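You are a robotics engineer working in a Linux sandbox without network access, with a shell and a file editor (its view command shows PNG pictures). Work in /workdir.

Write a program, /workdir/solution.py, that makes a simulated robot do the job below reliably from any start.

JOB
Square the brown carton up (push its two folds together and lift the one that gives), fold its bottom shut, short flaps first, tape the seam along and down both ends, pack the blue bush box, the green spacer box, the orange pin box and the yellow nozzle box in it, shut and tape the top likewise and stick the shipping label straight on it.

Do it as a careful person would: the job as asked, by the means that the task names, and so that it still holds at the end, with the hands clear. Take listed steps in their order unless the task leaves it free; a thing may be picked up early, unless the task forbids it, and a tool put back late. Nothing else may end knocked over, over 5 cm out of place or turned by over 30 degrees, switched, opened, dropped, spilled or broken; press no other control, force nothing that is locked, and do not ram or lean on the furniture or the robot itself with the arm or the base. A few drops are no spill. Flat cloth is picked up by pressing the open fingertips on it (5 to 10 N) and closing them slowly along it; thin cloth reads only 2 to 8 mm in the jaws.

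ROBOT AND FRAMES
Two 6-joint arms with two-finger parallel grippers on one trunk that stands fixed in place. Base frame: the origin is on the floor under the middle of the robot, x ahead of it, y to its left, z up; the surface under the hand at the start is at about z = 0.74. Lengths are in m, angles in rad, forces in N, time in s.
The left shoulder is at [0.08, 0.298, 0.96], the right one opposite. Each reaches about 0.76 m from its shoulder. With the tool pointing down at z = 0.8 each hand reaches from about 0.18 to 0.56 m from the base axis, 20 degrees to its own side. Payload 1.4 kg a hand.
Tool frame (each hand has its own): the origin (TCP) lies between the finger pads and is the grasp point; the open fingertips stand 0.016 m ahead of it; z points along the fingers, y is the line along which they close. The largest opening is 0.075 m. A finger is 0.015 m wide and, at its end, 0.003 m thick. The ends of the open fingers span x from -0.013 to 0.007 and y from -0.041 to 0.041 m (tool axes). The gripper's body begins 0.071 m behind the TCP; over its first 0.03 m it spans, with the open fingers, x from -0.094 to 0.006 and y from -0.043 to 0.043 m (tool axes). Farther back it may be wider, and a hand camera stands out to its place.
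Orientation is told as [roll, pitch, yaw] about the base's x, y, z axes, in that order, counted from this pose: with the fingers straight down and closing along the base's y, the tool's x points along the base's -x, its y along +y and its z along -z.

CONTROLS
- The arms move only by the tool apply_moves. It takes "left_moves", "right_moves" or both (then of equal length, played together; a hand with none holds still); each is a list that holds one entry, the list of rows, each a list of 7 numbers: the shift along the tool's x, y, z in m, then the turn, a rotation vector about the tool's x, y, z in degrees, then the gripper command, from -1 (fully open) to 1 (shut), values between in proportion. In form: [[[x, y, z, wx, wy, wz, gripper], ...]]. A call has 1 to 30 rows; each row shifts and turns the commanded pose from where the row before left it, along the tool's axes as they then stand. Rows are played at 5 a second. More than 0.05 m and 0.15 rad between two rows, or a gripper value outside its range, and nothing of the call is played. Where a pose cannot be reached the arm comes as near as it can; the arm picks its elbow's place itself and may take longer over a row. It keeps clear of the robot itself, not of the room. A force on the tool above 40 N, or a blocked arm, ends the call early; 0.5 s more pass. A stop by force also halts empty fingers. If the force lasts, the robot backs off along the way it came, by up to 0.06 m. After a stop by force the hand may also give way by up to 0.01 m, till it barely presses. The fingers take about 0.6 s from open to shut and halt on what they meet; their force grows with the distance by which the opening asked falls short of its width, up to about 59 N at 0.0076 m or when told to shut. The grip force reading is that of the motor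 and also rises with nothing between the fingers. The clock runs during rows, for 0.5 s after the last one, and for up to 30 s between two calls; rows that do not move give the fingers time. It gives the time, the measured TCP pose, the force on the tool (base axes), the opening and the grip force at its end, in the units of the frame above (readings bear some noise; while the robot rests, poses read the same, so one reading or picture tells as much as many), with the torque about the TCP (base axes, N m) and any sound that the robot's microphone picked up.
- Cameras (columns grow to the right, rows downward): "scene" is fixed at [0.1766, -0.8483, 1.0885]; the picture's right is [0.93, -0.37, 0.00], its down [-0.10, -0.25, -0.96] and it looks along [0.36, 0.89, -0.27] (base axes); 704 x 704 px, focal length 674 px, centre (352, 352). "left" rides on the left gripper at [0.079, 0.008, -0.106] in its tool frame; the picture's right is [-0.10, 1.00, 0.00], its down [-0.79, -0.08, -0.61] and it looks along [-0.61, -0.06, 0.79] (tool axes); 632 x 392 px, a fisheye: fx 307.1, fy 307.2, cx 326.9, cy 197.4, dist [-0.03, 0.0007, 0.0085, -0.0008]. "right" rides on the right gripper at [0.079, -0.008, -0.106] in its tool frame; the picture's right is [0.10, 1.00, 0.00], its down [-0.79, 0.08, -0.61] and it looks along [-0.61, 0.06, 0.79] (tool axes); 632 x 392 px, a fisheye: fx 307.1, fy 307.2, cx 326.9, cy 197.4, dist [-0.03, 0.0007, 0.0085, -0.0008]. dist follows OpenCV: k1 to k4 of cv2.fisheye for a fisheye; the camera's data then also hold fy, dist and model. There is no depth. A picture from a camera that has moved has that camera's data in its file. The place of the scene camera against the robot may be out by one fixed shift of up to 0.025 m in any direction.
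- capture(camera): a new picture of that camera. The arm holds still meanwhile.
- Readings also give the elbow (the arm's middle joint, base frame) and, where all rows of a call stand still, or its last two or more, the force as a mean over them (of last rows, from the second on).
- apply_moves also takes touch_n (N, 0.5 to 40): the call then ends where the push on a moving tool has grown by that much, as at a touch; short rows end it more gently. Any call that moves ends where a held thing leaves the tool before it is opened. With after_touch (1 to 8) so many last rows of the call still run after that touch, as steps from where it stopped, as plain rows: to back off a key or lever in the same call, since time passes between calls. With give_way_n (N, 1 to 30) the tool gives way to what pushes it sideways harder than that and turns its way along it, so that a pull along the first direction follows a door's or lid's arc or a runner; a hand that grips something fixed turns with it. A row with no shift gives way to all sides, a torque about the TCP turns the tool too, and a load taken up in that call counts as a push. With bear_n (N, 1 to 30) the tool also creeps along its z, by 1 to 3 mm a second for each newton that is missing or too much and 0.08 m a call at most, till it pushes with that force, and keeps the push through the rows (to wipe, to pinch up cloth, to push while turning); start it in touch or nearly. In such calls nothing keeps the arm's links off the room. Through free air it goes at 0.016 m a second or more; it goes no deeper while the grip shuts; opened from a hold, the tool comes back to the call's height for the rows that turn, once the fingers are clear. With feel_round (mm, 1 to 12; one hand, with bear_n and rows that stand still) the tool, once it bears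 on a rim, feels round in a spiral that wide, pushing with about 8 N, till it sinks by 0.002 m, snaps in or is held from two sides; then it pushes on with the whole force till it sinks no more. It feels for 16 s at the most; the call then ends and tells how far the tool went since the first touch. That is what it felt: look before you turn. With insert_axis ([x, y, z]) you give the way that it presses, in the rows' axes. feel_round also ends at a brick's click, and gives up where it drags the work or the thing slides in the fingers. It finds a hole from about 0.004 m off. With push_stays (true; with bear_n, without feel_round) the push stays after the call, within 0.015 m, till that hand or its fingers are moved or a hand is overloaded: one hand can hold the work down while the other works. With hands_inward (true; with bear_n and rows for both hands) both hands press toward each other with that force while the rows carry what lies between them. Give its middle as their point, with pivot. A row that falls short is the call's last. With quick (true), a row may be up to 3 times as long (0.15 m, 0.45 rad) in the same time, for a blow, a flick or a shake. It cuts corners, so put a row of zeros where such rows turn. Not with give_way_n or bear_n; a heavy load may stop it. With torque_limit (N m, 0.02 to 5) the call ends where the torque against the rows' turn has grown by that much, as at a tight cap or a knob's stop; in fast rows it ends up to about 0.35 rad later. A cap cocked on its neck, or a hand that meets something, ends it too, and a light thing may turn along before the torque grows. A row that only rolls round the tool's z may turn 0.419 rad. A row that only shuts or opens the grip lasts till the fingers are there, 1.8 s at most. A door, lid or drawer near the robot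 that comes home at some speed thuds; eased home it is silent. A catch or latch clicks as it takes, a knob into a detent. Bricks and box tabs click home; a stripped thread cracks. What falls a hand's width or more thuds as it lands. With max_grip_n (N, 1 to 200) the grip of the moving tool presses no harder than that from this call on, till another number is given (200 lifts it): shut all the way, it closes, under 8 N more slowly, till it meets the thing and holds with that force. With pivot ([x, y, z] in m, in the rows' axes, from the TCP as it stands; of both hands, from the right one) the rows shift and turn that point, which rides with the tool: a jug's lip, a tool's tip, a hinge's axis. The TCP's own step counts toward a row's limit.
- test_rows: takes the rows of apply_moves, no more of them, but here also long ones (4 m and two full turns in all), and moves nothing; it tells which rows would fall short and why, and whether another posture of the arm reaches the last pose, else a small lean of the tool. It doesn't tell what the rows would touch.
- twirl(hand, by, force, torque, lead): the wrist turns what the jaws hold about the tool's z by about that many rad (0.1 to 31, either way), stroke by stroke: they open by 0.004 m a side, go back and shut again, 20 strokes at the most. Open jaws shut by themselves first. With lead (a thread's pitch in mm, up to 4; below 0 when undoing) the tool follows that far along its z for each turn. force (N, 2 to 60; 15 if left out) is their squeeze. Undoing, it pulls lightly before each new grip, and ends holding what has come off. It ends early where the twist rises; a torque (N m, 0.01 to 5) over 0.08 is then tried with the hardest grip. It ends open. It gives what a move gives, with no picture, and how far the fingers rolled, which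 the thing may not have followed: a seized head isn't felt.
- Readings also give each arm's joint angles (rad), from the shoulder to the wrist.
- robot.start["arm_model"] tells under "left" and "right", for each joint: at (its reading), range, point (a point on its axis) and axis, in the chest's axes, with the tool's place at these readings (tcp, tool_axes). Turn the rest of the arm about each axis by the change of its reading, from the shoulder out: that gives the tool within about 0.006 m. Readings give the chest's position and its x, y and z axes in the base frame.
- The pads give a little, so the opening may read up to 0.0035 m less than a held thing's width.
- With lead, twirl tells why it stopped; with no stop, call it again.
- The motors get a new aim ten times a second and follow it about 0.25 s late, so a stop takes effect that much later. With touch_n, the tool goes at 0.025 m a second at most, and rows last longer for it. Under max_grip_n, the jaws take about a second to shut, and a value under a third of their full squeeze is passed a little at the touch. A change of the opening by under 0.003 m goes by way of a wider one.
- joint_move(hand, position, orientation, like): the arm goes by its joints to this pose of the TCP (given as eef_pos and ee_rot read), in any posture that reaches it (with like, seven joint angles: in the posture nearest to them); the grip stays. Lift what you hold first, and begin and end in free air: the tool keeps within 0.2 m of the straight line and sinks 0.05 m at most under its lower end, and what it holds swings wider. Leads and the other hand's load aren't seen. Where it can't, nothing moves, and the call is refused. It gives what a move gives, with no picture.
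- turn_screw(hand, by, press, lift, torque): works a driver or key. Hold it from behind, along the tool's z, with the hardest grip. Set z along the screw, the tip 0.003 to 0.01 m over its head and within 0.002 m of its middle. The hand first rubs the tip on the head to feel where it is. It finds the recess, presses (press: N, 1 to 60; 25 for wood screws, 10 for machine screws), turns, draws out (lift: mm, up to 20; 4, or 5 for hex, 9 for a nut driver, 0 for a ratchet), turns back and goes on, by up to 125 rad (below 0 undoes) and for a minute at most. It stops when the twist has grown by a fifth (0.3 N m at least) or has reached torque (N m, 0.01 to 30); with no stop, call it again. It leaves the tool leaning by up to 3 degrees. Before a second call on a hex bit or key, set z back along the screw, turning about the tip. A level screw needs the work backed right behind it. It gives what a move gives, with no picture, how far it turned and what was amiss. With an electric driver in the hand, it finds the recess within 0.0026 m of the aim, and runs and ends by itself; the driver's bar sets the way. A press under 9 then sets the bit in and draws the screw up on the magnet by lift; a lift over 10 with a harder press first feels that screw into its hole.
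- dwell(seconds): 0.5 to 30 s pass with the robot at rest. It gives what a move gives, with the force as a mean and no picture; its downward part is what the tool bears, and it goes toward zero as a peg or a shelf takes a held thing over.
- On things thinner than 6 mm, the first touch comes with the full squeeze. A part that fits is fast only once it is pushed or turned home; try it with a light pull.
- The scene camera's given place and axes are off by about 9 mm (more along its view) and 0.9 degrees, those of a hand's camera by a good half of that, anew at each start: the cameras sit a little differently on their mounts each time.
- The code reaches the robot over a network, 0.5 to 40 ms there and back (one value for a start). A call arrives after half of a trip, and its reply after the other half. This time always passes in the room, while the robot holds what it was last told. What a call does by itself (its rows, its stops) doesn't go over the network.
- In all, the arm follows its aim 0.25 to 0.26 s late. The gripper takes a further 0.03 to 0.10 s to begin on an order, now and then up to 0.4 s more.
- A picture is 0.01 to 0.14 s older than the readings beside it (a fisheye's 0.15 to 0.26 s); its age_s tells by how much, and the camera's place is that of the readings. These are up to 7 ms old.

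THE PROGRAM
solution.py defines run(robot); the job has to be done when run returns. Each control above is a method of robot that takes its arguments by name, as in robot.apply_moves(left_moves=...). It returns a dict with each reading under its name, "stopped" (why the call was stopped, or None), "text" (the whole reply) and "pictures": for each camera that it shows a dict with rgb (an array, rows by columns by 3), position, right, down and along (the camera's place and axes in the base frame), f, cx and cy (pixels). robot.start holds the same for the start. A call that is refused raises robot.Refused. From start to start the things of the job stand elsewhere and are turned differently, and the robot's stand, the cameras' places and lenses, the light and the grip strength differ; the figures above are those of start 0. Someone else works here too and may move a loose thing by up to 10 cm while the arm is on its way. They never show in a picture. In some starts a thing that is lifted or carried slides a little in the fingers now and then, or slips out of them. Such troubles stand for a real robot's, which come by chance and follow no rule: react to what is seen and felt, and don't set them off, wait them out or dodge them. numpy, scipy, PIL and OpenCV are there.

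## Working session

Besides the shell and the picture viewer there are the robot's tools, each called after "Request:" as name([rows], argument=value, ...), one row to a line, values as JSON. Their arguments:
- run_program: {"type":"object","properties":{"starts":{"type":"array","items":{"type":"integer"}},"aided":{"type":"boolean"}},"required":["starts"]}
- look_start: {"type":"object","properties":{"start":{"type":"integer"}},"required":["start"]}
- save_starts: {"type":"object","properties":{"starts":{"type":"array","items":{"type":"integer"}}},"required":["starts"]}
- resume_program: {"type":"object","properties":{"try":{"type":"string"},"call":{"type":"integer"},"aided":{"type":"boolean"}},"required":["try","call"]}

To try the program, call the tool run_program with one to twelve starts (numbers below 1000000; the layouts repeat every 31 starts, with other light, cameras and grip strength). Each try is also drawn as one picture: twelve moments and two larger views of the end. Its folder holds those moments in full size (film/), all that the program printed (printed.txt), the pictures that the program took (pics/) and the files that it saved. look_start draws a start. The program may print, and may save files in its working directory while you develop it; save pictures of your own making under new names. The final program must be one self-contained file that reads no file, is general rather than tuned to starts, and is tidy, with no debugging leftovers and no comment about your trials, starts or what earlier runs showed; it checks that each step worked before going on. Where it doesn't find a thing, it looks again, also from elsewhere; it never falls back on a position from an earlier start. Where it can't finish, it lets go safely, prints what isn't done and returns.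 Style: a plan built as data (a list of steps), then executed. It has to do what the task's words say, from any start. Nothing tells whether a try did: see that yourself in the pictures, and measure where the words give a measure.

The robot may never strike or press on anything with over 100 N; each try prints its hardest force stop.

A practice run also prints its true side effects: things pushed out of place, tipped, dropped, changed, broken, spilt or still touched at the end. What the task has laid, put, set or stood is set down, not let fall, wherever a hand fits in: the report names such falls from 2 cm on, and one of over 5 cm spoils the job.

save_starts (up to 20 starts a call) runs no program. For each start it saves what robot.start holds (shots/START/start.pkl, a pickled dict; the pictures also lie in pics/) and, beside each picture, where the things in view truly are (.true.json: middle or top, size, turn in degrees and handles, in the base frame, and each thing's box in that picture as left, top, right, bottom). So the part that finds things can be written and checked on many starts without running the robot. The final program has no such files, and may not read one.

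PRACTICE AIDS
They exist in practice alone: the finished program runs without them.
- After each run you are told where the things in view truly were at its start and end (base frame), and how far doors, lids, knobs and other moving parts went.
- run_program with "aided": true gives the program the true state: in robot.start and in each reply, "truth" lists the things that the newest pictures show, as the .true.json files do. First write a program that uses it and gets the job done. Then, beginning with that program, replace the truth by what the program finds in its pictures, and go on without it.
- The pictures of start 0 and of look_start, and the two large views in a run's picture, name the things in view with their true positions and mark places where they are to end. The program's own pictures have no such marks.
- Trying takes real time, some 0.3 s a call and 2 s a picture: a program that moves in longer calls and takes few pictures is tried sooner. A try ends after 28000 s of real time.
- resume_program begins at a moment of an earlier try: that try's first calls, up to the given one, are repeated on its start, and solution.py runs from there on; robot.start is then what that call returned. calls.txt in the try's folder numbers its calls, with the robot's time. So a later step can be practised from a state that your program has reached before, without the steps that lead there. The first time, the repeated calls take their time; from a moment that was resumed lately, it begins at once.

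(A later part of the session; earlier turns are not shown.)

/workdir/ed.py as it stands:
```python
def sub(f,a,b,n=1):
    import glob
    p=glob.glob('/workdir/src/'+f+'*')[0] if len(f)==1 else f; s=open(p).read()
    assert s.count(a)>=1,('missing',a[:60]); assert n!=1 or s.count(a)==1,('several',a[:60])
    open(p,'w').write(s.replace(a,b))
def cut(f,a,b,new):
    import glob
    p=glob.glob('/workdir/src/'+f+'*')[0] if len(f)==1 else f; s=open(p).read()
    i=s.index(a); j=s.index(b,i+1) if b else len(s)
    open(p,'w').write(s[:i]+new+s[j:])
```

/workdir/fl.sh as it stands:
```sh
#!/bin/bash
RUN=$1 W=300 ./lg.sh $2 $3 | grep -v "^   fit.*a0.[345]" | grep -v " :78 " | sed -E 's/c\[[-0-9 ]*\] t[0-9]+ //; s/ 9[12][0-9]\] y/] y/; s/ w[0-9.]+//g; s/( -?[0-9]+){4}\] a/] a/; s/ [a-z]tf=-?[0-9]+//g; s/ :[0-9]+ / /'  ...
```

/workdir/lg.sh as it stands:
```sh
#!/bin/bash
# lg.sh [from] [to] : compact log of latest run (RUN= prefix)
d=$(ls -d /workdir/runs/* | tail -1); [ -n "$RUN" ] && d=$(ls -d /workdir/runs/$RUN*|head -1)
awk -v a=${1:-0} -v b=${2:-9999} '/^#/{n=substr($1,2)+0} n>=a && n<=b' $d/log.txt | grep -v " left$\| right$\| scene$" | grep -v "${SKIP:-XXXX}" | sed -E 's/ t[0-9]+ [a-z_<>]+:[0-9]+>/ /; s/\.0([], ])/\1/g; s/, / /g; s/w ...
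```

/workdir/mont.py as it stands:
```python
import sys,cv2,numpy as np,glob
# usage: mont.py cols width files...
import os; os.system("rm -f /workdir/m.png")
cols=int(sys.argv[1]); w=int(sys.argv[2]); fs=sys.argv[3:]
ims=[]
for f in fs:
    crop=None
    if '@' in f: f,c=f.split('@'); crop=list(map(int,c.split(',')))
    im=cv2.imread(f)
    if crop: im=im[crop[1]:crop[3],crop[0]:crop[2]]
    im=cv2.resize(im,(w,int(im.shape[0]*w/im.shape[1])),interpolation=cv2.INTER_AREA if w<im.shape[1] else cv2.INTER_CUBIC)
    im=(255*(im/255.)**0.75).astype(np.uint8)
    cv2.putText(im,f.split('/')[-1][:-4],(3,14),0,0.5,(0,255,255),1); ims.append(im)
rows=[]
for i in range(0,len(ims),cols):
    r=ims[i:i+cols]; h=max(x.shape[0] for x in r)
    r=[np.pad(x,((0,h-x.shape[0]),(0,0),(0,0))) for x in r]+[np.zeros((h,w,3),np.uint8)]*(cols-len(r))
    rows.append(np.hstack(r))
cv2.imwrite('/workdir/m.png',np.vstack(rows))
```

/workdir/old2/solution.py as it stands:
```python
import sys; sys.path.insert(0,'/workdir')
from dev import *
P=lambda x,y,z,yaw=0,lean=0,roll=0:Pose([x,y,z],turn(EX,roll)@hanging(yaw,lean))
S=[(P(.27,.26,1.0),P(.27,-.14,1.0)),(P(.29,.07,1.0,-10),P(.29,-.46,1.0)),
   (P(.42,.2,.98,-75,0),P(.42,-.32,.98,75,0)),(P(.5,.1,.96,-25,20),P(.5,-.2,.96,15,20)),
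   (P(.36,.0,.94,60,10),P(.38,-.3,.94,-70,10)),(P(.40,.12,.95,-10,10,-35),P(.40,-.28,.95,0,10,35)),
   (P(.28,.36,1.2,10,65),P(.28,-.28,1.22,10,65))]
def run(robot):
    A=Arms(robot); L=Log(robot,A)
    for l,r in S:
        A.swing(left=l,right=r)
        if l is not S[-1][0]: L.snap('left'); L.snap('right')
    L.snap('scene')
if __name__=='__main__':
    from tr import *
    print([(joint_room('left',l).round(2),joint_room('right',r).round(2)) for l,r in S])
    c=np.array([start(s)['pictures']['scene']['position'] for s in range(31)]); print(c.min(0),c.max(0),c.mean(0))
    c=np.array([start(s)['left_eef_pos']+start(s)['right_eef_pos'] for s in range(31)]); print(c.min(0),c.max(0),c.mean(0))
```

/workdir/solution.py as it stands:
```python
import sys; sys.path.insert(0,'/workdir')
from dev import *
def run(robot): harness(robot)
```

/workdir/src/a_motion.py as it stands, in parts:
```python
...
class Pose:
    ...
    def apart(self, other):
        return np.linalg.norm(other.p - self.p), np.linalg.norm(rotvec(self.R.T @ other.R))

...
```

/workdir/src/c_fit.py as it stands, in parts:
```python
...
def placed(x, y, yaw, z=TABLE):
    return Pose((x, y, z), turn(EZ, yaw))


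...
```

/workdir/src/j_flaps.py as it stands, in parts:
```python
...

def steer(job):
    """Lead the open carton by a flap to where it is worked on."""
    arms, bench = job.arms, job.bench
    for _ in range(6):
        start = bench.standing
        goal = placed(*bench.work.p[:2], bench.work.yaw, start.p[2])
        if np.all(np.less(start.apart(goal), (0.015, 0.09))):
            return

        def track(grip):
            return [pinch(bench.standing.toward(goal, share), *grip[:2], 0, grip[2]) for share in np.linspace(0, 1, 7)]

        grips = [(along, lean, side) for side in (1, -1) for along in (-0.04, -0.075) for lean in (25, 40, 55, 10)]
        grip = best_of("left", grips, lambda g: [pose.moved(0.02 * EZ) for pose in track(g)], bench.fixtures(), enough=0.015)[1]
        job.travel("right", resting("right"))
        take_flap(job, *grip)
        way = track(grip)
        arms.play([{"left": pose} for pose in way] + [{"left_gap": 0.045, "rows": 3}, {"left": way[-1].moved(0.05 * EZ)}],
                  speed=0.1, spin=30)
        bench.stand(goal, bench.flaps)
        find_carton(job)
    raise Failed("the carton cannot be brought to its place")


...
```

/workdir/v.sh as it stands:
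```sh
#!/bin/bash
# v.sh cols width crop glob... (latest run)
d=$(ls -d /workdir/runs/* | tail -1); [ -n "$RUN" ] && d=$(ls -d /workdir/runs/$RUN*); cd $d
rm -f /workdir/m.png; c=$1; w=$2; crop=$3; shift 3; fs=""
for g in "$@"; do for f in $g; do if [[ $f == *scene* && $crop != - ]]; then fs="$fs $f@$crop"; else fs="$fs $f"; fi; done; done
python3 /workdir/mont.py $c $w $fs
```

```bash
cd /workdir && cat src/f_bench.py src/h_boxes.py src/l_pack.py src/m_label.py
```

```text
class Block:
    """A cuboid to keep clear of."""

    def __init__(self, pose, bounds):
        self.pose, self.bounds = pose, vec(*bounds)
        self.local = pose.inv()

    def clearance(self, balls):
        at = self.local @ balls[:, :3]
        beyond = np.maximum(self.bounds[::2] - at, at - self.bounds[1::2])
        return np.min(np.linalg.norm(np.maximum(beyond, 0), axis=1) + np.minimum(beyond.max(1), 0) - balls[:, 3])

    def rim(self):
        """Points round its sides, as balls without size."""
        corners = rectangle(*self.bounds[:5])
        points = np.linspace(corners, np.roll(corners, 1, 0), 4, endpoint=False).reshape(-1, 3) + 0.005 * EZ
        return np.c_[self.pose @ points, np.zeros(len(points))]


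def box_block(place, size):
    return Block(place, (*box_area(size), 0, size[2]))


def block_round(shape):
    corners = shape.place.inv() @ shape.build(shape.values)
    return Block(shape.place, np.c_[corners.min(0) - 0.003, corners.max(0) + 0.003].ravel())


def flat_block(place):
    return Block(place, (-HALF_TUBE, HALF_TUBE, -HALF_FLAT, HALF_FLAT, 0, 0.012))


def standing_block(place, spare=0.0, height=0.19):
    return Block(placed(*place.p[:2], place.yaw), (*grown(box_area((2 * HALF_LONG, 2 * HALF_SHORT)), spare), 0, height))


def tube_of(flat):
    return flat.moved(flat.R @ EY * (HALF_FLAT - LONG / 2 - 0.002))


def flat_of(tube):
    return tube.moved(tube.p - tube_of(tube).p)


class Bench:
    """What is known of the table and the things on it, and where there is room."""

    def __init__(self):
        self.edge = self.end = None
        self.bin = self.roll = self.feeder = self.gun = self.gun_home = self.gun_taken = self.flat = None
        self.boxes, self.sizes, self.label_up = {}, dict(BOXES), dict.fromkeys(BOXES, True)
        self.carton = self.standing = self.flaps = None
        self.bottom_down, self.wall, self.shear = False, 0.0, 0.0
        self.squaring = self.work = None

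    def stand(self, place, flaps):
        """Note where the carton stands (the middle of its upper opening, x along it) and its upper flaps' angles."""
        self.standing, self.flaps = place, flaps
        self.carton = standing_block(place, 0.004, place.p[2] + max(0.015, FLAP * cos(min(flaps))) + 0.004 - TABLE)

    def named(self):
        found = {"table": Block(Pose(), (self.edge, 1.5, -1, 1, 0, TABLE - 0.003)),
                 "stand": Block(Pose(), (-0.3, 0.165, -0.445, 0.445, 0, 0.868)),
                 "mast": Block(Pose(), (-0.07, 0, -0.03, 0.03, 0.8, 1.8)),
                 "board": Block(Pose((self.edge + 0.455, 0, TABLE), turn(EY, 25)), (0, 0.1, -0.6, 0.3, 0, 0.4)),
                 "bin": Block(self.bin, BIN), "feeder": Block(self.feeder, FEEDER),
                 "label": Block(self.feeder, (*LABEL, FEEDER[5] - 0.01, FEEDER[5])),
                 "rolls": Block(self.roll, ROLLS),
                 "gun": self.gun and Block(self.gun, (HUB[0] - 0.05, 0.19, -0.045, 0.08, 0, 0.058)),
                 "handle": self.gun and Block(self.gun, (HANDLE[0], 0.25, -0.04, 0.01, 0, 0.05)),
                 "carton": self.carton}
        found.update({name: box_block(place, self.sizes[name]) for name, place in self.boxes.items()})
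        return found

    def obstacles(self, *skip):
        return [thing for name, thing in self.named().items() if thing and name not in skip]

    def fixtures(self):
        return self.obstacles("table", "carton", *BOXES)

    def choose_places(self):
        """Pick where the carton is squared up, and where it is folded, taped and packed."""
        fixed, x = self.fixtures(), max(0.39, self.edge + 0.12)

        def squaring_room(tube):
            hands = [min(margin(h, cradle(h, tube, angle, 0.008), CRADLE_GAP, fixed) for angle in (0, 22, 45)) for h in HANDS]
            hands += [max(margin(h, clamp(h, tube.moved(0.11 * EZ), HALF_LONG + 0.025, 60, slant), 0.05, fixed)
                          for slant in (40, 55)) for h in HANDS]
            rims = [chain((-HALF_TUBE, y, z, 0), (HALF_TUBE, y, z, 0), 8)
                    for y, z in ((-0.3, 0.01), (0.12, 0.01), (0.2, 0.07), (0.255, 0.11))]
            swept = carried(tube, np.vstack(rims))
            rooms = np.minimum(hands + [thing.clearance(swept) for thing in fixed], 0.025)
            return rooms.sum() + 3 * rooms.min() - 0.05 * np.hypot(*(tube.p[:2] - (x + 0.02, -0.17))) - 2e-4 * abs(tube.yaw)

        self.squaring = max((placed(x + ahead, y, yaw) for ahead in (-0.02, 0, 0.02) for yaw in (-14, -7, 0, 7)
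                             for y in np.arange(-0.24, 0, 0.02)), key=squaring_room)

        def work_room(place):
            rim = standing_block(place).rim() + (0, 0, 0.04, 0)
            near = min(thing.clearance(rim) for thing in fixed)
            stretch = np.linalg.norm((place.p - shoulder("left"))[:2])
            return min(near, 0.05) - max(stretch - 0.548, 0) - 0.2 * abs(place.p[1] + 0.12)

        self.work = max((placed(max(0.41, x - 0.01), y, -28) for y in np.arange(-0.14, -0.04, 0.01)), key=work_room)

    def work_space(self):
        """The room that the carton will sweep."""
        swept = [standing_block(self.work, 0.03)]
        if self.flat:
            goal, stood = flat_of(self.squaring), self.squaring.turned(EZ, -90)
            swept += [flat_block(self.flat.toward(goal, share)) for share in (0.3, 0.6)]
            swept += [flat_block(goal.moved(0.045 * goal.R[:, 1]))]
            swept += [standing_block(stood.toward(self.work, share), 0.015) for share in (0, 0.3, 0.6, 0.8)]
        return swept

    def grasps(self, hand, name, place, ways, obstacles):
        """Yield the ways to take a box, best first: the pose, the gap and how the box then sits."""
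        width = self.sizes[name][1]
        for _, take, hold in box_grips(self.sizes[name], ways):
            pose = place @ take
            if joint_room(hand, pose) > 0.08:
                for gap in (min(OPENING, width + 0.026), width + 0.015):
                    if all(clearance(hand, backed_off(pose, d), gap, obstacles) > 0.003 for d in (0, 0.03, 0.07)):
                        yield pose, gap, hold
                        break

    def in_the_way(self, name, place, spare=0.0):
        rim = box_block(place, self.sizes[name]).rim()
        return min(zone.clearance(rim) for zone in self.work_space()) < spare

    def handy(self, name, place, ways=PACKING_WAYS):
        """Whether a box there can later be taken for packing."""
        return any(self.grasps("left", name, place, ways, self.obstacles("carton", name) + [standing_block(self.work, 0.01)]))

    def parking_places(self, name):
        """Yield free places for a box: roomy ones first, and of those the ones furthest out of the way."""
        others = self.obstacles("table", name)
        spots = product(np.arange(self.edge + 0.045, 0.62, 0.0125), np.arange(-0.05, self.end - 0.035, 0.0125))
        spots = sorted(spots, key=lambda s: np.hypot(s[0] - self.edge - 0.07, s[1] - self.end + 0.04))
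        for (least, most), (x, y), yaw in product(((0.022, 1), (0.011, 0.022)), spots, (0, -30, -60, 25)):
            place = placed(x, y, yaw)
            rim = box_block(place, self.sizes[name]).rim()
            if (least < min(thing.clearance(rim) for thing in others) <= most and not self.in_the_way(name, place, 0.01)
                    and self.handy(name, place, PACKING_WAYS[:1])):
                yield place

    def relay_places(self):
        """Places on the flat carton where the right hand can leave a box for the left."""
        return [placed(*(self.flat @ vec(x, y, 0))[:2], yaw, TABLE + 0.01)
                for y in (0.14, 0.11) for x in (-0.03, 0.02, 0.07) for yaw in (0, 15, 30)]

    def route_for(self, name, hand):
        """A grasp of the box and a place where that hand can set it down, or None."""
        obstacles = self.obstacles(name)
        places = list(islice(self.parking_places(name), 60))
        if hand == "right":
            places = self.relay_places() if places and self.flat and self.boxes[name].p[2] == TABLE else []
        for pose, gap, hold in self.grasps(hand, name, self.boxes[name], ANY_WAYS, obstacles):
            for place in places:
                if all(margin(hand, backed_off(place @ hold, d), self.sizes[name][1] + 0.014, obstacles) > 0.006
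                       for d in (0.004, 0.05)):
                    return (pose, gap, hold), place
        return None


def clearance(hand, pose, gap, obstacles):
    balls = arm_balls(hand, pose, round(gap, 3))
    return min([thing.clearance(balls) for thing in obstacles] + [body_gap(hand, pose, gripper_balls(0.0))])


def margin(hand, pose, gap, obstacles):
    """The lesser of the clearance and the room in the joints, a radian counting as 0.1 m."""
    return min(0.1 * joint_room(hand, pose), clearance(hand, pose, gap, obstacles))


BOX_GRIP = 25


def box_balls(size):
    """Balls that fill a box, about the middle of its underside."""
    radius = min(size[1:]) / 2
    x, y = size[0] / 2 - 0.7 * radius, size[1] / 2 - 0.7 * radius
    return np.array([(a * x, b * y, radius, radius) for a in (-1, 0, 1) for b in (-1, 1)])


def holds_box(job, hand, name):
    return -0.007 < job.arms.width(hand) - job.bench.sizes[name][1] < 0.011


def spot_tumbled(job, name, views, near):
    """The shape of a box that may lie on any of its sides, or None."""
    bench, (a, b, c) = job.bench, BOXES[name]
    found = []
    for form in (((a, b, c), True), ((a, b, c), False), ((a, c, b), False), ((b, c, a), False)):
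        bench.sizes[name], bench.label_up[name] = form
        shape = job.spot(name, views, near, 0.25)
        found.append((shape.agreement + 0.05 * form[1] if shape else 0, form, shape))
    agreement, (bench.sizes[name], bench.label_up[name]), shape = max(found, key=lambda entry: entry[0])
    return shape if agreement > 0.5 else None


def find_fallen(job, hand, name, taken, missed):
    """Look for a box that has slipped out of the fingers between where it was taken and where it was missed."""
    for count, share in enumerate((0.5, 0, 1, 0.5, 0.5)):
        near = placed(*(taken + share * (missed - taken))[:2], 0)
        job.go_and_see(hand, near.p, 0.28 + 0.03 * count, elsewhere=count > 0)
        views = job.sight.look(hand)
        shape = spot_tumbled(job, name, views, near)
        if shape:
            job.go_and_see(hand, shape.place.p, 0.27, elsewhere=True)
            shape = spot_tumbled(job, name, views + job.sight.look(hand), shape.place)
        if shape:
            job.bench.boxes[name] = shape.place
            return
    raise Failed(f"the {name} box has slipped out and is not to be seen")


def take_box(job, hand, name, grasp):
    """Grip and lift the box; False where it has been moved meanwhile or does not stay in the fingers."""
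    arms, bench = job.arms, job.bench
    pose, gap, hold = grasp
    planned = bench.boxes[name]
    job.travel(hand, backed_off(pose, 0.07), gap)
    seen = job.find(name, hand, planned)
    bench.boxes[name] = seen = placed(*seen.p[:2], planned.yaw + wrap(seen.yaw - planned.yaw, 180), seen.p[2])
    shift, angle = planned.apart(seen)
    if shift > 0.012 or angle > 0.14 or arms.aim(hand).apart(pose)[0] > 0.08:
        return False
    pose = seen @ planned.inv() @ pose
    if not arms.go(hand, backed_off(pose, 0.04), pose, speed=0.1):
        arms.play([{hand + "_gap": 0.0}], max_grip_n=BOX_GRIP)
    if holds_box(job, hand, name):
        arms.go(hand, pose.moved(0.012 * EZ), backed_off(pose, 0.03).moved(0.012 * EZ), speed=0.1)
    if not holds_box(job, hand, name):
        arms.play([{hand + "_gap": gap, "rows": 3}, {hand: backed_off(pose, 0.07)}])
        return False
    job.loads[hand] = carried(hold.inv(), box_balls(bench.sizes[name]))
    del bench.boxes[name]
    return True


def set_box(job, hand, name, way):
    """Carry the held box through the given poses to its place and let go; False where it slips out."""
    arms, bench = job.arms, job.bench
    moves = (partial(job.travel, hand, way[0]),
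             partial(arms.go, hand, *way[1:-1], way[-1].moved(0.016 * EZ), speed=0.1),
             partial(arms.go, hand, way[-1].moved(-0.004 * EZ), touch_n=10))
    for move in moves:
        if holds_box(job, hand, name):
            move()
    arrived = holds_box(job, hand, name)
    job.loads[hand] = None
    arms.play([{hand + "_gap": bench.sizes[name][1] + 0.014, "rows": 3}] + [{hand: pose} for pose in way[-2::-1]] * arrived,
              speed=0.12, max_grip_n=200)
    return arrived


def shift_a_box(job, names):
    """Move one of the named boxes to a better place; False where there is no way to."""
    bench = job.bench
    routes = ((hand, name, bench.route_for(name, hand)) for hand, name in product(HANDS, names))
    hand, name, route = next((found for found in routes if found[2]), (None, None, None))
    if not route:
        return False
    grasp, place = route
    job.travel(HANDS[hand == "left"], resting(HANDS[hand == "left"]))
    if take_box(job, hand, name, grasp):
        if set_box(job, hand, name, [backed_off(place @ grasp[2], d) for d in (0.055, 0)]):
            bench.boxes[name] = place
        else:
            find_fallen(job, hand, name, grasp[0].p, job.arms.pose(hand).p)
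    return True


def make_room(job):
    """Set aside the boxes that lie where the carton needs room, or where they could not be taken later."""
    bench = job.bench
    for _ in range(16):
        if not shift_a_box(job, [name for name, place in bench.boxes.items()
                                 if bench.in_the_way(name, place) or not bench.handy(name, place)]):
            break
    if any(bench.in_the_way(name, place, -0.01) for name, place in bench.boxes.items()):
        raise Failed("there is no way to clear the boxes away from the carton")


FLOOR = TABLE + 0.008
# Side and box underneath: two stacks in the far half leave room to crease the near flap inward.
STACKS = {"blue": (-1, None), "green": (1, None), "orange": (-1, "blue"), "yellow": (1, "green")}


def way_into_carton(bench, name, hold):
    """The hand's way down to the box's place in the carton, leaning over as far as its reach demands."""
    side, below = STACKS[name]
    carton, tip = bench.standing, hold @ TIP
    place = placed(*(carton @ vec(0.066, 0.035 * side, 0))[:2], carton.yaw, FLOOR + (bench.sizes[below][2] if below else 0))
    way = []
    for lift in np.linspace(carton.p[2] + FLAP + 0.04 - place.p[2], 0, 6):
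        poses = [place @ fingertip(tip + lift * EZ, turn(EX, 5 * side) @ turn(EY, -more) @ hold.R) for more in range(0, 40, 2)]
        way.append(first_in_reach("left", poses, 0.11))
    return way


def is_inside(job, name):
    """Look down into the carton: whether the box's colour shows within its opening."""
    carton = job.bench.standing
    job.travel("left", watching("left", carton @ vec(0.03, 0, -0.06), carton @ vec(-0.03, 0.01, 0.15))[0], OPENING)
    view, = job.sight.look("left")
    opening = view.paint([carton @ rectangle(*box_area((LONG, SHORT)))])
    return np.sum(opening & view.mask(name) & ~view.hidden) > 150


def pack(job, name):
    bench = job.bench
    for _ in range(8):
        job.travel("right", watching("right", bench.standing.p, bench.standing @ vec(0, -0.2, 0.18))[0], OPENING)
        grasp = next(bench.grasps("left", name, bench.boxes[name], PACKING_WAYS, bench.obstacles(name)), None)
        if not grasp:
            if not shift_a_box(job, [name]) and not shift_a_box(job, list(bench.boxes)):
                break
        elif take_box(job, "left", name, grasp):
            job.travel("left", way_into_carton(bench, name, grasp[2])[0])
            if holds_box(job, "left", name):
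                find_carton(job, free=("right",))
            set_box(job, "left", name, way_into_carton(bench, name, grasp[2]))
            last_held = job.arms.pose("left").p
            if is_inside(job, name):
                return
            find_fallen(job, "left", name, grasp[0].p, last_held)
    raise Failed(f"the {name} box cannot be packed")


LABEL_BITE, LABEL_GAP = 0.012, 0.03
LABEL_FREE = LABEL[1] - LABEL[0] - LABEL_BITE
LABEL_SPOT = Pose((0, -0.04, 2 * BOARD - 0.001))


def label_grip(roll, skew, across):
    """The fingers on the label's free end, in the label's axes; their pads bend it without twisting it."""
    return fingertip(vec(LABEL[0] + LABEL_BITE, across, 0), turn(EY, 22 + 0.1 * abs(skew)) @ hanging(skew, 90) @ turn(EZ, roll))


def peeling(label, grip):
    """The hand's way to the label, and up and back with it."""
    return [label @ grip.moved(vec(x, 0, z))
            for x, z in ((-0.04, 0.014), (-0.02, 0.004), (0, 0.003), (0.004, 0.03), (0.02, 0.07), (0.02, 0.11), (-0.03, 0.12))]


def laying(spot, grip):
    """The hand's way down with the label, whose far edge comes to rest first."""
    return [spot @ grip.moved(vec(LABEL_FREE * (1 - cos(angle)), 0, LABEL_FREE * sin(angle) + above))
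            for angle, above in ((42, 0.025), (42, 0), (30, 0), (18, 0), (4, 0))]


def on_label(spot, along, across=0.0, above=0.0):
    return spot @ fingertip(vec(along, across, above), hanging(90, 10))


def lookout(carton):
    return watching("right", carton @ LABEL_SPOT.p, carton @ vec(0.09, -0.15, 0.15))[0]


def lying_label(job, views, guess, leeway):
    """Where a flat label lies, its height within about `leeway` of the guess; None where there is none."""
    shape = Shape(lambda v: placed(*v) @ rectangle(*LABEL), [("white", quads(0, 1))],
                  (*guess.p[:2], guess.yaw, guess.p[2]), (*LOOSE, leeway))
    job.sight.fit(views, [shape], (20, 10, 5, 3))
    return placed(*shape.values) if shape.agreement > 0.6 else None


def label_slip(job, views, grip):
    """How the label, which droops from the left hand, has shifted and turned about the fingertips."""
    def slid(v):
        return placed(*v[:3], 0).moved(grip @ TIP) @ Pose(-(grip @ TIP))

    def build(v):
        slopes = np.array([(cos(angle), 0, -sin(angle)) for angle in vec(0.2, 0.75, 1, 1.1) * v[3]])
        spine = np.cumsum(np.vstack([LABEL[0] * EX, slopes * LABEL[1] / 2]), axis=0)
        return grip.inv() @ slid(v) @ np.vstack([spine + y * EY for y in LABEL[2:]])

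    faces = [(i, i + 1, i + 6, i + 5) for i in range(4)]
    shape = Shape(build, [("white", faces)], (0, 0, 0, 30), (0.008, 0.008, 10, 10), "left")
    job.sight.fit(views, [shape], (25, 12, 6, 3))
    return slid(shape.values) if shape.agreement > 0.45 and shape.doubt[2] < 1.5 else Pose()


def choose_label_grip(bench, carton):
    """The margin and the grip with which the left hand can peel the label off and lay it on a carton that stands there."""
    others = bench.obstacles("label", "carton")

    def room(grip):
        ways = ((peeling(bench.feeder.moved(FEEDER[5] * EZ), grip), LABEL_GAP, others + [standing_block(carton, 0, 2 * HALF_SHUT)]),
                (laying(carton @ LABEL_SPOT, grip), 0.0, others))
        return min(margin("left", pose, gap, obstacles) for way, gap, obstacles in ways for pose in way)

    grips = (label_grip(roll, skew, across - 0.0004 * skew) for across in (0, 0.012, -0.012)
             for skew in (0, -15, 15, -30, 30, -45, 45, -60) for roll in (90, -90) if abs(across - 0.0004 * skew) < 0.026)
    return first_good(((room(grip), grip) for grip in grips), 0.015)


def drag_carton(job, goal):
    """Slide the shut carton along with the right hand's fingertips pressed on its top."""
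    arms, bench = job.arms, job.bench
    touch = fingertip(2 * BOARD * EZ, hanging(35, 8))
    job.travel("right", (bench.standing @ touch).moved(0.07 * EZ), OPENING)
    find_carton(job, SHUT)
    start = bench.standing
    arms.go("right", (start @ touch).moved(0.02 * EZ))
    met = start.inv() @ arms.bear("right", start @ touch, -10 * EZ)
    pull = 4 * (goal.p - start.p) / max(start.apart(goal)[0], 0.04) - 10 * EZ
    arms.go("right", *(loaded("right", start.toward(goal, share) @ met, pull) for share in np.linspace(0, 1, 6)),
            loaded("right", goal @ met, -5 * EZ), goal @ met, (goal @ met).moved(0.11 * EZ), speed=0.07, spin=25)
    bench.stand(goal, SHUT)
    find_carton(job, SHUT)


def clear_way_to_label(job):
    """Slide the carton aside, if the left hand needs its room to get at the label."""
    bench = job.bench
    places = [placed(bench.work.p[0], bench.work.p[1] - shift, bench.work.yaw - angle, bench.standing.p[2])
              for angle in (0, 16, 32) for shift in (0.06, 0.1, 0.13, 0.16)]
    for _ in range(3):
        now = choose_label_grip(bench, bench.standing)[0]
        if now > 0.01:
            return
        free = (p for p in places if min(thing.clearance(standing_block(p).rim()) for thing in bench.fixtures()) > 0.03)
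        room, goal = first_good(((choose_label_grip(bench, place.moved(0.025 * EY))[0], place) for place in free), 0.015)
        if room < now + 0.004:
            return
        drag_carton(job, goal)


def take_label(job):
    """Pinch the label's free end and peel it off the feeder; returns how it sits in the left hand."""
    arms, bench = job.arms, job.bench
    for _ in range(5):
        job.go_and_see("left", bench.feeder.p + FEEDER[5] * EZ, 0.26)
        bench.feeder = job.find("feeder", "left", bench.feeder)
        clear_way_to_label(job)
        job.travel("right", lookout(bench.standing).moved(-0.08 * EY), OPENING)
        label, grip = bench.feeder.moved(FEEDER[5] * EZ), choose_label_grip(bench, bench.standing)[1]
        job.travel("left", peeling(label, grip)[-1], LABEL_GAP)
        views = job.sight.look("left")
        shape = feeder_shape((*label.p[:2], label.yaw))
        job.sight.fit(views, [shape])
        if shape.agreement < 0.25 or shape.place.apart(bench.feeder)[0] > 0.02:
            continue
        way = peeling(lying_label(job, views, label, 0.006) or label, grip)
        arms.go("left", way[0], speed=0.12)
        arms.play([{"left": way[1]}, {"left": way[2]}, {"left_gap": 0.0, "rows": 5}], speed=0.06)
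        if arms.width("left") < 0.002:
            arms.go("left", *way[3:], speed=0.05)
            if evidence(job.sight.look("left"), "dark", label @ level_grid((-0.02, 0.05, -0.033, 0.033), 0)).mean() > -0.1:
                return grip
        arms.play([{"left_gap": LABEL_GAP, "rows": 3}, {"left": way[0]}], speed=0.06)
    raise Failed("the label cannot be taken")


def stick_label(job):
    """Lay the label along one top flap, hold it down while the left hand lets go, and press it on all over."""
    arms, bench = job.arms, job.bench
    grip = take_label(job)
    job.travel("left", laying(bench.standing @ LABEL_SPOT, grip)[0].moved(0.02 * EZ))
    arms.play([{"left": laying(bench.standing @ LABEL_SPOT, grip)[0], "right": lookout(bench.standing)}], speed=0.1)
    views = job.sight.look("right", "scene")
    find_carton(job, SHUT, views=views, free=("right",))
    spot = bench.standing @ LABEL_SPOT
    way = laying(spot, label_slip(job, views, grip).inv() @ grip)
    arms.go("left", *way, speed=0.05)
    arms.go("right", on_label(spot, 0.045, 0, 0.03), gap=0.0)
    met = arms.bear("right", on_label(spot, 0.045), -7 * EZ)
    spot = spot.moved(met.p - on_label(spot, 0.045).p)

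    def dab(*at):
        return [on_label(spot, *at, 0.012), *[loaded("right", on_label(spot, *at), -9 * EZ)] * 3, on_label(spot, *at, 0.012)]

    arms.go("right", dab(0.045)[-1], *dab(0.02)[:-1], speed=0.08)
    arms.play([{"left_gap": 0.012, "rows": 3}, {"left": way[-1].moved(spot.R @ vec(-0.03, 0, 0.003)), "speed": 0.03},
               {"left": way[-1].moved(spot.R @ vec(-0.06, 0.04, 0.06))}])
    job.travel("left", resting("left"), OPENING)
    arms.play([{"right": dab(0.02)[-1]}, {"right_gap": 0.049, "rows": 3}])
    arms.go("right", *(pose for at in product((0.02, 0, -0.02), (0, -0.026, 0.026)) for pose in dab(*at)), speed=0.08)
    arms.go("right", lookout(bench.standing), gap=OPENING)
    views = job.sight.look("right", "scene")
    find_carton(job, SHUT, views=views)
    label = lying_label(job, views, bench.standing @ LABEL_SPOT, 0.002)
    if not label or abs(wrap(label.yaw - bench.standing.yaw)) > 5:
        raise Failed("the label does not lie straight on the carton")


def stand_clear(job):
    """Put down what is still held, and take both hands out of the way."""
    arms, bench = job.arms, job.bench
    if bench.gun_home and not bench.gun and holds_gun(job):
        job.travel("right", bearing_gun(gun_frame(bench.gun_taken[0], 0.05), bench.gun_taken[1]))
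        lay_gun(job, *bench.gun_taken)
    for h in HANDS:
        if job.loads[h] is not None and not job.has_lost(h):
            arms.go(h, arms.aim(h).moved((TABLE + 0.03 - arms.aim(h).p[2]) * EZ), touch_n=10)
        job.loads[h] = None
        arms.play([{h + "_gap": min(OPENING, arms.width(h) + 0.015), "rows": 3}])
        job.travel(h, resting(h), OPENING)
```

```bash
cd /workdir && cat dev.py; RUN=096_start19 ./fl.sh 096_start19 412 475 | sed -E 's/\|([lr]) \[([-0-9 ]*)\]/\1\2/g' | head -80
```

```text
import glob, os, sys, time, pickle, traceback, shutil
SRC=os.environ.get('SRC','/workdir/src')
_text=''
for _f in sorted(glob.glob(SRC+'/*.py')):
    _t=open(_f).read(); _text+=_t; exec(compile(_t, _f, 'exec'))
del run
np.set_printoptions(precision=3,suppress=True,linewidth=170)
mm=lambda v:'['+' '.join('%d'%round(1000*x) for x in np.ravel(v))+']'
rd=lambda v:'['+' '.join('%d'%round(x) for x in np.ravel(v))+']'
def draw(im,v,pts,col=(0,255,0),s=1,closed=False,pose=None):
    pts=np.array(pts,float)
    if closed: pts=np.vstack([pts,pts[:1]])
    P=np.vstack([np.linspace(a,b,12) for a,b in zip(pts[:-1],pts[1:])])
    uv=(v.project(P,pose)+.5)*s-.5
    cv2.polylines(im,[np.round(np.clip(uv,-5000,5000)*8).astype(np.int32)],False,col,1,cv2.LINE_AA,3)
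def canvas(v,s=1): return cv2.resize(np.ascontiguousarray(v.rgb[...,::-1]),None,fx=s,fy=s,interpolation=cv2.INTER_CUBIC)
def overlay(v,shapes,s=1):
    im=canvas(v,s); h=cv2.resize(v.hidden.astype(np.uint8),im.shape[1::-1])>0; im[h]=im[h]*.7
    for sh in shapes:
        if sh.carrier and not len(sh.values) and sh.carrier!=v.name: continue
        C=sh.build(sh.values); C=v.tools[sh.carrier]@C if sh.carrier else C
        for c,F in sh.parts:
            for f in F: draw(im,v,C[list(f)],s=s,closed=True)
    return im
class Proxy:
    def __init__(s,robot): s.robot,s.start,s.Refused,s.n,s.t=robot,robot.start,robot.Refused,0,robot.start['t']; s.T={}; s.now={}; s.job=None; s.note(robot.start); s.log=open('log.txt','w',1)
    def note(s,r):
        s.t=r.get('t',s.t)
        if r.get('truth'): s.now={x['name']:x for x in r['truth']}; s.T.update(s.now)
    def __getattr__(s,name):
        def call(**k):
            r=getattr(s.robot,name)(**k); s.n+=1; s.note(r)
            who=[f for f in traceback.extract_stack()[:-1] if '/src' in f.filename and 'a_motion' not in f.filename and 'c_fit' not in f.filename or f.filename.endswith('solution.py')]
            o='#%d t%.0f %s'%(s.n,s.t,'>'.join('%s:%d'%(f.name,f.lineno) for f in who[-2:]))
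            if name=='capture': r['pictures'][k['camera']]['call']=s.n; s.log.write(o+' '+k['camera']+'\n'); return r
            notes=[l[:130] for l in r['text'].split('\n') if not l.startswith(('left_','right_','t:','chest','stops so')) and 'joints allow' not in l]
            if [x for x in notes if x not in('heard: rip','heard: snap') and 'as much as was asked' not in x]: s.notes=getattr(s,'__dict__').get('notes',0)+1; s.notes<5 and print('  NOTE',o,' '.join(notes).replace('approached as far as the arm can','').replace('; the commanded pose is now the measured one','')[:120])
            for h in HANDS:
                if h+'_moves' in k: o+=' |%s %s F%s w%.1f'%(h[0],mm(r[h+'_eef_pos']),rd(r[h+'_contact_force']),1000*r[h+'_gripper_width'])
            s.log.write(o+' '+carton_text(s.now)+' '.join(notes)+'\n')
            return r
        return call
def carton_text(T):
    o=''
    for n,x in T.items():
        if n=='brown carton inside': o+='in%s y%s '%(mm(x['top']),x['yaw'])
        elif n=='brown carton': o+='c%s t%s '%(mm(x['centre']),x['tilt'])
    return o+' '.join('%s=%.0f'%(''.join(w[0] for w in n.split()[2:]),x['now']) for n,x in sorted(T.items()) if 'now' in x and (abs(x['now'])>2 or 'right wall' in n) and 'left wall' not in n and 'back wall' not in n)
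R=None; DRAWN={}
_view=Sight.view
def view(self,name,picture):
    v=_view(self,name,picture); v.call=picture.get('call',0)
    if R:
        pickle.dump(dict(name=name,pic=picture,T=R.now,last={k:x for k,x in self.arms.last.items() if k not in('pictures','truth')},errors=self.errors,white=self.white),open('v%03d.pkl'%v.call,'wb'))
        DRAWN[v.call]=(v,{})
    return v
Sight.view=view
_fit=Sight.fit
def fit(self,views,shapes,*a,**k):
    _fit(self,views,shapes,*a,**k)
    if R:
        for v in views:
            for sh in shapes: DRAWN.setdefault(v.call,(v,{}))[1][str(sh.parts)[:40]+str(sh.carrier)]=sh
        if max(sh.agreement for sh in shapes)>.3: R.log.write('   fit '+' '.join('%s %s %s a%.2f n%d'%(sh.parts[0][0],mm(sh.values[:2]),np.round(sh.values[2:],3 if sh.carrier else 0).tolist(),sh.agreement,sh.sought) for sh in shapes if len(sh.values))+'\n')
Sight.fit=fit
def flush():
    for c,(v,sh) in DRAWN.items(): cv2.imwrite('o%03d_%s.png'%(c,v.name),overlay(v,sh.values()))
    DRAWN.clear()
def save(job,i):
    a=job.arms; r,l=a.robot,a.last; a.robot=None; a.last={k:x for k,x in l.items() if k not in('pictures','truth')}
    pickle.dump((job,i,R.n,R.T),open('state_%02d_%d_%.1f.pk'%(i,R.n,R.t),'wb')); a.robot,a.last=r,l
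def begin(robot,state=None):
    global R
    R=Proxy(robot); i=0; open('src.txt','w').write(_text)
    if robot.start['t']>1:
        best=None
        for f in sorted(glob.glob('/workdir/runs/*/state_*.pk')):
            if abs(float(f.split('_')[-1][:-3])-robot.start['t'])<8:
                x=pickle.load(open(f,'rb')); e=sum(np.abs(vec(*x[0].arms.last[h+'_eef_pos'])-robot.start[h+'_eef_pos']).sum() for h in HANDS)+.002*abs(float(f.split('_')[-1][:-3])-robot.start['t'])
                if best is None or e<=best[0]: best=(e,f,x)
        job,i,R.n,T=best[2]; R.T={**T,**R.T}; print('from',best[1][14:],'%.4f'%best[0]); job.arms.robot=R; job.arms.last=robot.start
    else: job=Job(R)
    R.job=job; return job,i
def harness(robot,last=99,after=None):
    job,i=begin(robot)
    try:
        for i in range(i,min(last+1,len(PLAN))):
            title,step,*a=PLAN[i]; R.log.write('== %d %s\n'%(i,title)); step(job,*a); flush()
            job.arms.last=R.dwell(seconds=.5); save(job,i+1); print('%d#%d'%(i,R.n),end=' ')
        if after: after(job,R)
        if last==99: lab(job,'DONE')
    except Failed as e: print('FAILED',i,'#%d'%R.n,e)
    except Exception: print(traceback.format_exc()[-900:])
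    flush()
def report(job,name):
    B=job.bench
    if name=='survey': return 'edge %.2f end %.2f bin%s sq%s %d w%s'%(B.edge,B.end,mm(B.bin.p[:2]),mm(B.squaring.p[:2]),round(B.squaring.yaw),mm(B.work.p[:2]))
    return carton_text(R.now) if name!='make_room' else ''
def state(run,i):
    return pickle.load(open(glob.glob('/workdir/runs/%s*/state_%02d_*'%(run,i))[0],'rb'))
def loadview(f):
    d=pickle.load(open(f,'rb'))
    class X: start=dict(d['last'],pictures={})
    S=Sight(Arms(X)); S.white=d['white']; S.errors=d['errors']; S.arms.offsets={h:S.errors[S.SLOTS[h]][:6] for h in HANDS}
    return S.view(d['name'],d['pic']),S,d['T']
def show(job,tag='',frame=None,hands=HANDS,at=TIP):
    A=job.arms; F=frame or Pose(); o='%s #%d'%(tag,R.n)
    for h in hands:
        m=A.pose(h); p=at[h] if isinstance(at,dict) else at
        o+=' |%s %s r%s F%s'%(h[0],mm(F.inv()@(m@p)),rd(F.R.T@np.degrees(rotvec(m.R@A.aim(h).R.T))),rd(F.R.T@A.force(h)))
    print(o,carton_text(R.now))
def mark(job,i):
    job.arms.last=R.dwell(seconds=.5); save(job,i); print('mark #%d'%R.n)
def snap(job,*cams): job.sight.look(*(cams or ['scene'])); flush()
def ang(n):
    v=[x['now'] for k,x in R.now.items() if k.endswith(n)]
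    return v[0] if v else None
FINE={}
_play=Arms.play
def play(self,legs,**k):
    names=[f.name for f in traceback.extract_stack()]
    hit=[n for n in names if n in FINE]
    if not hit or 'swing' in names: return _play(self,legs,**k)
    for leg in legs:
        r=_play(self,[leg],**k)
        if FINE[hit[-1]]: snap(R.job,*FINE[hit[-1]].split())
        if r: return r
Arms.play=play
_begin=begin
def begin(robot):
    job,i=_begin(robot)
    vars(job.bench).setdefault('flaps',OPEN)
    if job.bench.edge and not getattr(job.bench,'roll',None): job.bench.roll=placed(job.bench.edge+.14,job.bench.gun_home.p[1]-.16,0)
    for k,v in vars(Bench()).items(): vars(job.bench).setdefault(k,v)
    return job,i
def true_gun(A,gr):
    x=[x for x in A.last['truth'] if 'gun' in x['name']][0]; G=A.pose('right')@gr.inv()
    def mk(v): return Pose(G.p+v[:3],Rotation.from_rotvec(v[3:]).as_matrix()@G.R)
    def f(v):
        g=mk(v); r=[(g@vec(.0934,.017,0)-x['centre'])/.0003,[(np.degrees(np.arccos(g.R[2,2]))-x['tilt'])/.3,wrap(g.yaw-x['yaw'])/.3*min(1,3*np.hypot(*g.R[:2,0]))],v[:3]/.01,v[3:]/.03]
        if 'handles' in x: r.append((g.p-x['handles'][0])/.0003)
        return np.concatenate(r)
    return mk(least_squares(f,np.zeros(6)).x)
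def gs(job,t=''):
    A=job.arms; K=job.bench.standing; gr=TAPING_GRIP
    f=lambda g:'%s s%.0f h%.0f t%.0f'%(mm(g@ROLLER),np.degrees(np.arcsin(g.R[2,2])),np.degrees(np.arcsin(g.R[0,2])),np.degrees(np.arctan2(g.R[0,0],-g.R[2,0])))
    try: tr=f(K.inv()@true_gun(A,gr))
    except Exception: tr='?'
    c=R.now.get('brown carton')
    o='%s r%s true%s c%s %s'%(t,mm(K.inv()@A.pose('right')@gr.inv()@ROLLER),tr,mm(K.inv()@vec(*c['centre'])) if c else '',A.heard)
    q=arm_posture('right',A.pose('right'))[0]; J=twists('right',q); P=A.pose('right'); g=P@gr.inv()
    tau=STIFFNESS*(arm_posture('right',A.aim('right'))[0]-q)-J@np.r_[GUN_WEIGHT,np.cross(g@GUN_MIDDLE-P.p,GUN_WEIGHT)]
    M=J[:,:3]+np.cross(J[:,3:],g@ROLLER-P.p); w=vec(1,1,1,8,8,8)[:,None]; o+=' E'+rd(K.R.T@np.linalg.lstsq(M*w,tau*w[:,0],rcond=None)[0])
    open('gun.txt','a').write(o+'\n')
def trace_gun():
    _go=Arms.go
    def go(self,hand,*a,**k):
        r=_go(self,hand,*a,**k)
        if 'roll_tape' in [f.name for f in traceback.extract_stack()]: gs(R.job,str(R.n))
        return r
    Arms.go=go
_tc=tape_contrast
def tape_contrast(*a):
    r=_tc(*a)
    if R: R.log.write(('%.2f'%r if r is not None else '-')+(' ' if a[2] is not SEAM[-1][0] else ' contrast\n'))
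    return r
def lab(job,t=''):
    x=R.now.get('shipping label'); K=job.bench.standing
    print(t,R.n,x and '%s %s %s y%.1f t%s %s'%(mm(x['centre']),mm(K.inv()@vec(*x['centre'])),mm(x['size']),wrap(x['yaw']+90-K.yaw,180),x['tilt'],x['foot_top_z']),'tip',mm(K.inv()@job.arms.pose('left')@TIP),'w%.1f'%(1000*job.arms.width('left')),job.arms.heard)
#412 t700 in[406 -138 748] y154 rw=89
== 13 fold the top shut
   fit card [403 -142] [-27 -0 1 -1 -1 -5] a0.73 n446
#418 l408 -30 901 F[0 0 1] in[406 -140 748] y155 rw=89
#419 l414 -16 951 F[-3 3 -1] in[406 -135 748] y153 rw=89
   fit card [403 -138] [-28 -1 2 -5 -2 -4] a0.75 n492
#428 l408 -27 902 F[-1 2 0] in[406 -136 748] y154 rw=89
#429 l414 -15 950 F[0 0 0] in[407 -135 748] y153 rw=89
   fit card [403 -139] [-28 -0 2 -4 -1 -4] a0.77 n474
#438 l412 -27 901 F[-1 1 0] in[407 -136 748] y153 rw=89
#439 l416 -14 952 F[4 -3 1] in[407 -134 748] y153 rw=89
   fit card [403 -137] [-28 -1 2 -5 -2 -4] a0.75 n487
#448 l410 -25 901 F[1 0 2] in[406 -135 748] y153 rw=89
#449 l414 -16 952 F[-3 2 -1] in[406 -135 748] y153 rw=89
   fit card [402 -139] [-27 -0 2 -2 -1 -4] a0.75 n477
#458 l406 -25 900 F[-1 2 0] in[406 -136 748] y154 rw=89
#459 l414 -15 953 F[-4 4 -2] in[407 -133 748] y153 rw=89
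   fit card [404 -137] [-28 -1 2 -4 -2 -3] a0.77 n482
#468 l409 -26 903 F[0 -1 3] in[407 -135 748] y153 rw=89
#469 l414 -16 951 F[4 -3 0] in[407 -134 748] y153 rw=89
```

```bash
cd /workdir && cat > e.py <<'EOF'
from ed import *
sub('j','''def steer(job):
    """Lead the open carton by a flap to where it is worked on."""
    arms, bench = job.arms, job.bench
    for _ in range(6):
        start = bench.standing
        goal = placed(*bench.work.p[:2], bench.work.yaw, start.p[2])
        if np.all(np.less(start.apart(goal), (0.015, 0.09))):''','''def steer(job):
    """Lead the open carton by a flap to where it is worked on; a packed one trails, as the flap bends."""
    arms, bench = job.arms, job.bench
    for attempt in range(6):
        start = bench.standing
        goal = placed(*bench.work.p[:2], bench.work.yaw, start.p[2])
        if np.all(np.less(start.apart(goal), vec(0.015 if bench.boxes else 0.025, 0.09) * (1 + attempt / 5))):''')
EOF
python3 e.py; cat runs/096_start55/printed.txt; ./fl.sh 096_start55 214 245 | sed -E 's/\|([lr]) \[([-0-9 ]*)\]/\1\2/g' | head -60; grep -n "^#22[0-9]\|^#23[0-9]" runs/096_start55/log.txt | cut -c1-90 | head -30
```

```text
0#27 1#68 2#97 3#115 4#126 5#219   NOTE #222 t353 shift_gun:100>take_gun:77 stopped in row 6 (right hand): the force on the tool passed its limit at 40 N (the readings are from after the stop); th
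  NOTE #238 t384 lay_strip:147>travel:78 heard: thud stopped in row 21 (right hand): the held thing left the tool
FAILED 6 #241 the tape gun was held up
#214 r439 -155 1011 F[-1 0 -2] in[502 -94] y-24 lbf=97 rw=88
   fit card [500 -99] [-24 2 90 93 90 87] a0.86 n503
#219 t346 in[502 -93] y-24 lbf=97 rw=88
== 6 tape the bottom
   fit red [591 -674] [6] a0.92 n87
#222 r597 -674 794 F[0 0 -2] in[503 -93] y-24 bbf=77 fbf=73 lbf=97 rbf=89stopped in row 6 (right hand): the force on the tool passed its limit at 
#223 r579 -684 852 F[2 -1 1] in[503 -93] y-24 bbf=77 fbf=73 lbf=97 rbf=89
   fit red [587 -672] [5] a0.92 n87
#226 r609 -683 799 F[-6 3 8] in[503 -92] y-24 bbf=77 fbf=73 lbf=97 rbf=89
#228 r604 -678 800 F[5 -5 -5] in[503 -92] y-24 bbf=77 fbf=73 lbf=97 rbf=89
#229 r476 -627 791 F[4 -5 -6] in[503 -92] y-24 bbf=77 fbf=73 lbf=97 rbf=89 rw=88
#230 r474 -632 772 F[2 -2 -2] in[503 -92] y-24 bbf=77 fbf=73 lbf=97 rbf=89 rw=88
#231 r446 -647 855 F[-2 6 0] in[503 -92] y-24 bbf=77 fbf=73 lbf=97 rbf=89 rw=88
   fit red [469 -622] [36] a0.87 n114
#235 r519 -610 780 F[-2 1 1] in[503 -92] y-24 bbf=77 fbf=73 lbf=97 rbf=89 rw=88
#237 r520 -609 791 F[-3 2 -5] in[503 -92] y-24 bbf=77 fbf=73 lbf=97 rbf=89 rw=88
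#241 r652 -153 1196 F[-7 0 -3] in[503 -92] y-24 bbf=71 fbf=63 lbf=97 rbf=89 rw=88
265:#220 t351 take_gun:73>travel:78 |r [562 -665 862] F[-6 5 1] w50.3 c[467 -172 876] t90 
266:#221 t351 take_gun:74>find:146 right
268:#222 t353 shift_gun:100>take_gun:77 |r [597 -674 794] F[0 0 -2] w50.3 c[468 -172 876] 
269:#223 t354 shift_gun:100>take_gun:85 |r [579 -684 852] F[2 -1 1] w50.3 c[468 -172 876] 
270:#224 t355 take_gun:73>travel:78 |r [569 -683 867] F[4 -4 0] w50.3 c[468 -172 876] t90 
271:#225 t355 take_gun:74>find:146 right
273:#226 t357 shift_gun:100>take_gun:77 |r [609 -683 799] F[-6 3 8] w50.0 c[468 -172 876] 
274:#227 t358 shift_gun:100>take_gun:78 |r [600 -678 780] F[-3 3 -4] w21.8 c[468 -172 876]
275:#228 t360 shift_gun:100>take_gun:80 |r [604 -678 800] F[5 -5 -5] w21.8 c[468 -172 876]
276:#229 t362 shift_gun:101>lay_gun:92 |r [476 -627 791] F[4 -5 -6] w21.8 c[468 -172 876] 
277:#230 t363 shift_gun:101>lay_gun:93 |r [474 -632 772] F[2 -2 -2] w21.8 c[468 -172 876] 
278:#231 t366 shift_gun:101>lay_gun:94 |r [446 -647 855] F[-2 6 0] w50.0 c[468 -172 876] t
279:#232 t373 take_gun:73>travel:78 |r [494 -597 868] F[-4 1 0] w50.0 c[468 -172 876] t90 
280:#233 t374 take_gun:73>travel:78 |r [506 -611 867] F[4 -4 0] w50.0 c[468 -172 876] t90 
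281:#234 t374 take_gun:74>find:146 right
283:#235 t376 lay_strip:146>take_gun:77 |r [519 -610 780] F[-2 1 1] w50.0 c[468 -172 876] 
284:#236 t378 lay_strip:146>take_gun:78 |r [518 -610 779] F[-3 3 2] w21.8 c[468 -172 876] 
285:#237 t379 lay_strip:146>take_gun:80 |r [520 -609 791] F[-3 2 -5] w21.8 c[468 -172 876]
286:#238 t384 lay_strip:147>travel:78 |r [681 -408 1034] F[1 0 1] w0.0 c[468 -172 876] t90
287:#239 t384 lay_strip:148>seen_grip:121 left
```

```bash
cd /workdir && RUN=096_start55 ./v.sh 3 520 - o221_right.png o225_right.png o234_right.png o239_left.png o240_scene.png; ls runs/096_start55 | grep -v "^[ov][0-9]" | head -30; ls runs/096_start55/film; grep "^#222" runs/096_start55/log.txt | cut -c150-; grep -n "^ *222\|^ *238\|^ *221" runs/096_start55/calls.txt | cut -c1-400
```

```text
calls.txt
film
film.png
log.txt
pics
printed.txt
solution.py
src.txt
state_01_27_51.3.pk
state_02_68_133.9.pk
state_03_97_186.3.pk
state_04_115_230.2.pk
state_05_126_245.4.pk
state_06_219_346.2.pk
00_0s.png
01_22s.png
02_57s.png
03_95s.png
04_122s.png
05_146s.png
06_185s.png
07_200s.png
08_244s.png
09_288s.png
10_345s.png
11_389s.png
pped in row 6 (right hand): the force on the tool passed its limit at 40 N (the readings are from after the stop); the commande
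221:221 350.7 s capture
222:222 352.6 s apply_moves
238:238 383.5 s apply_moves
```

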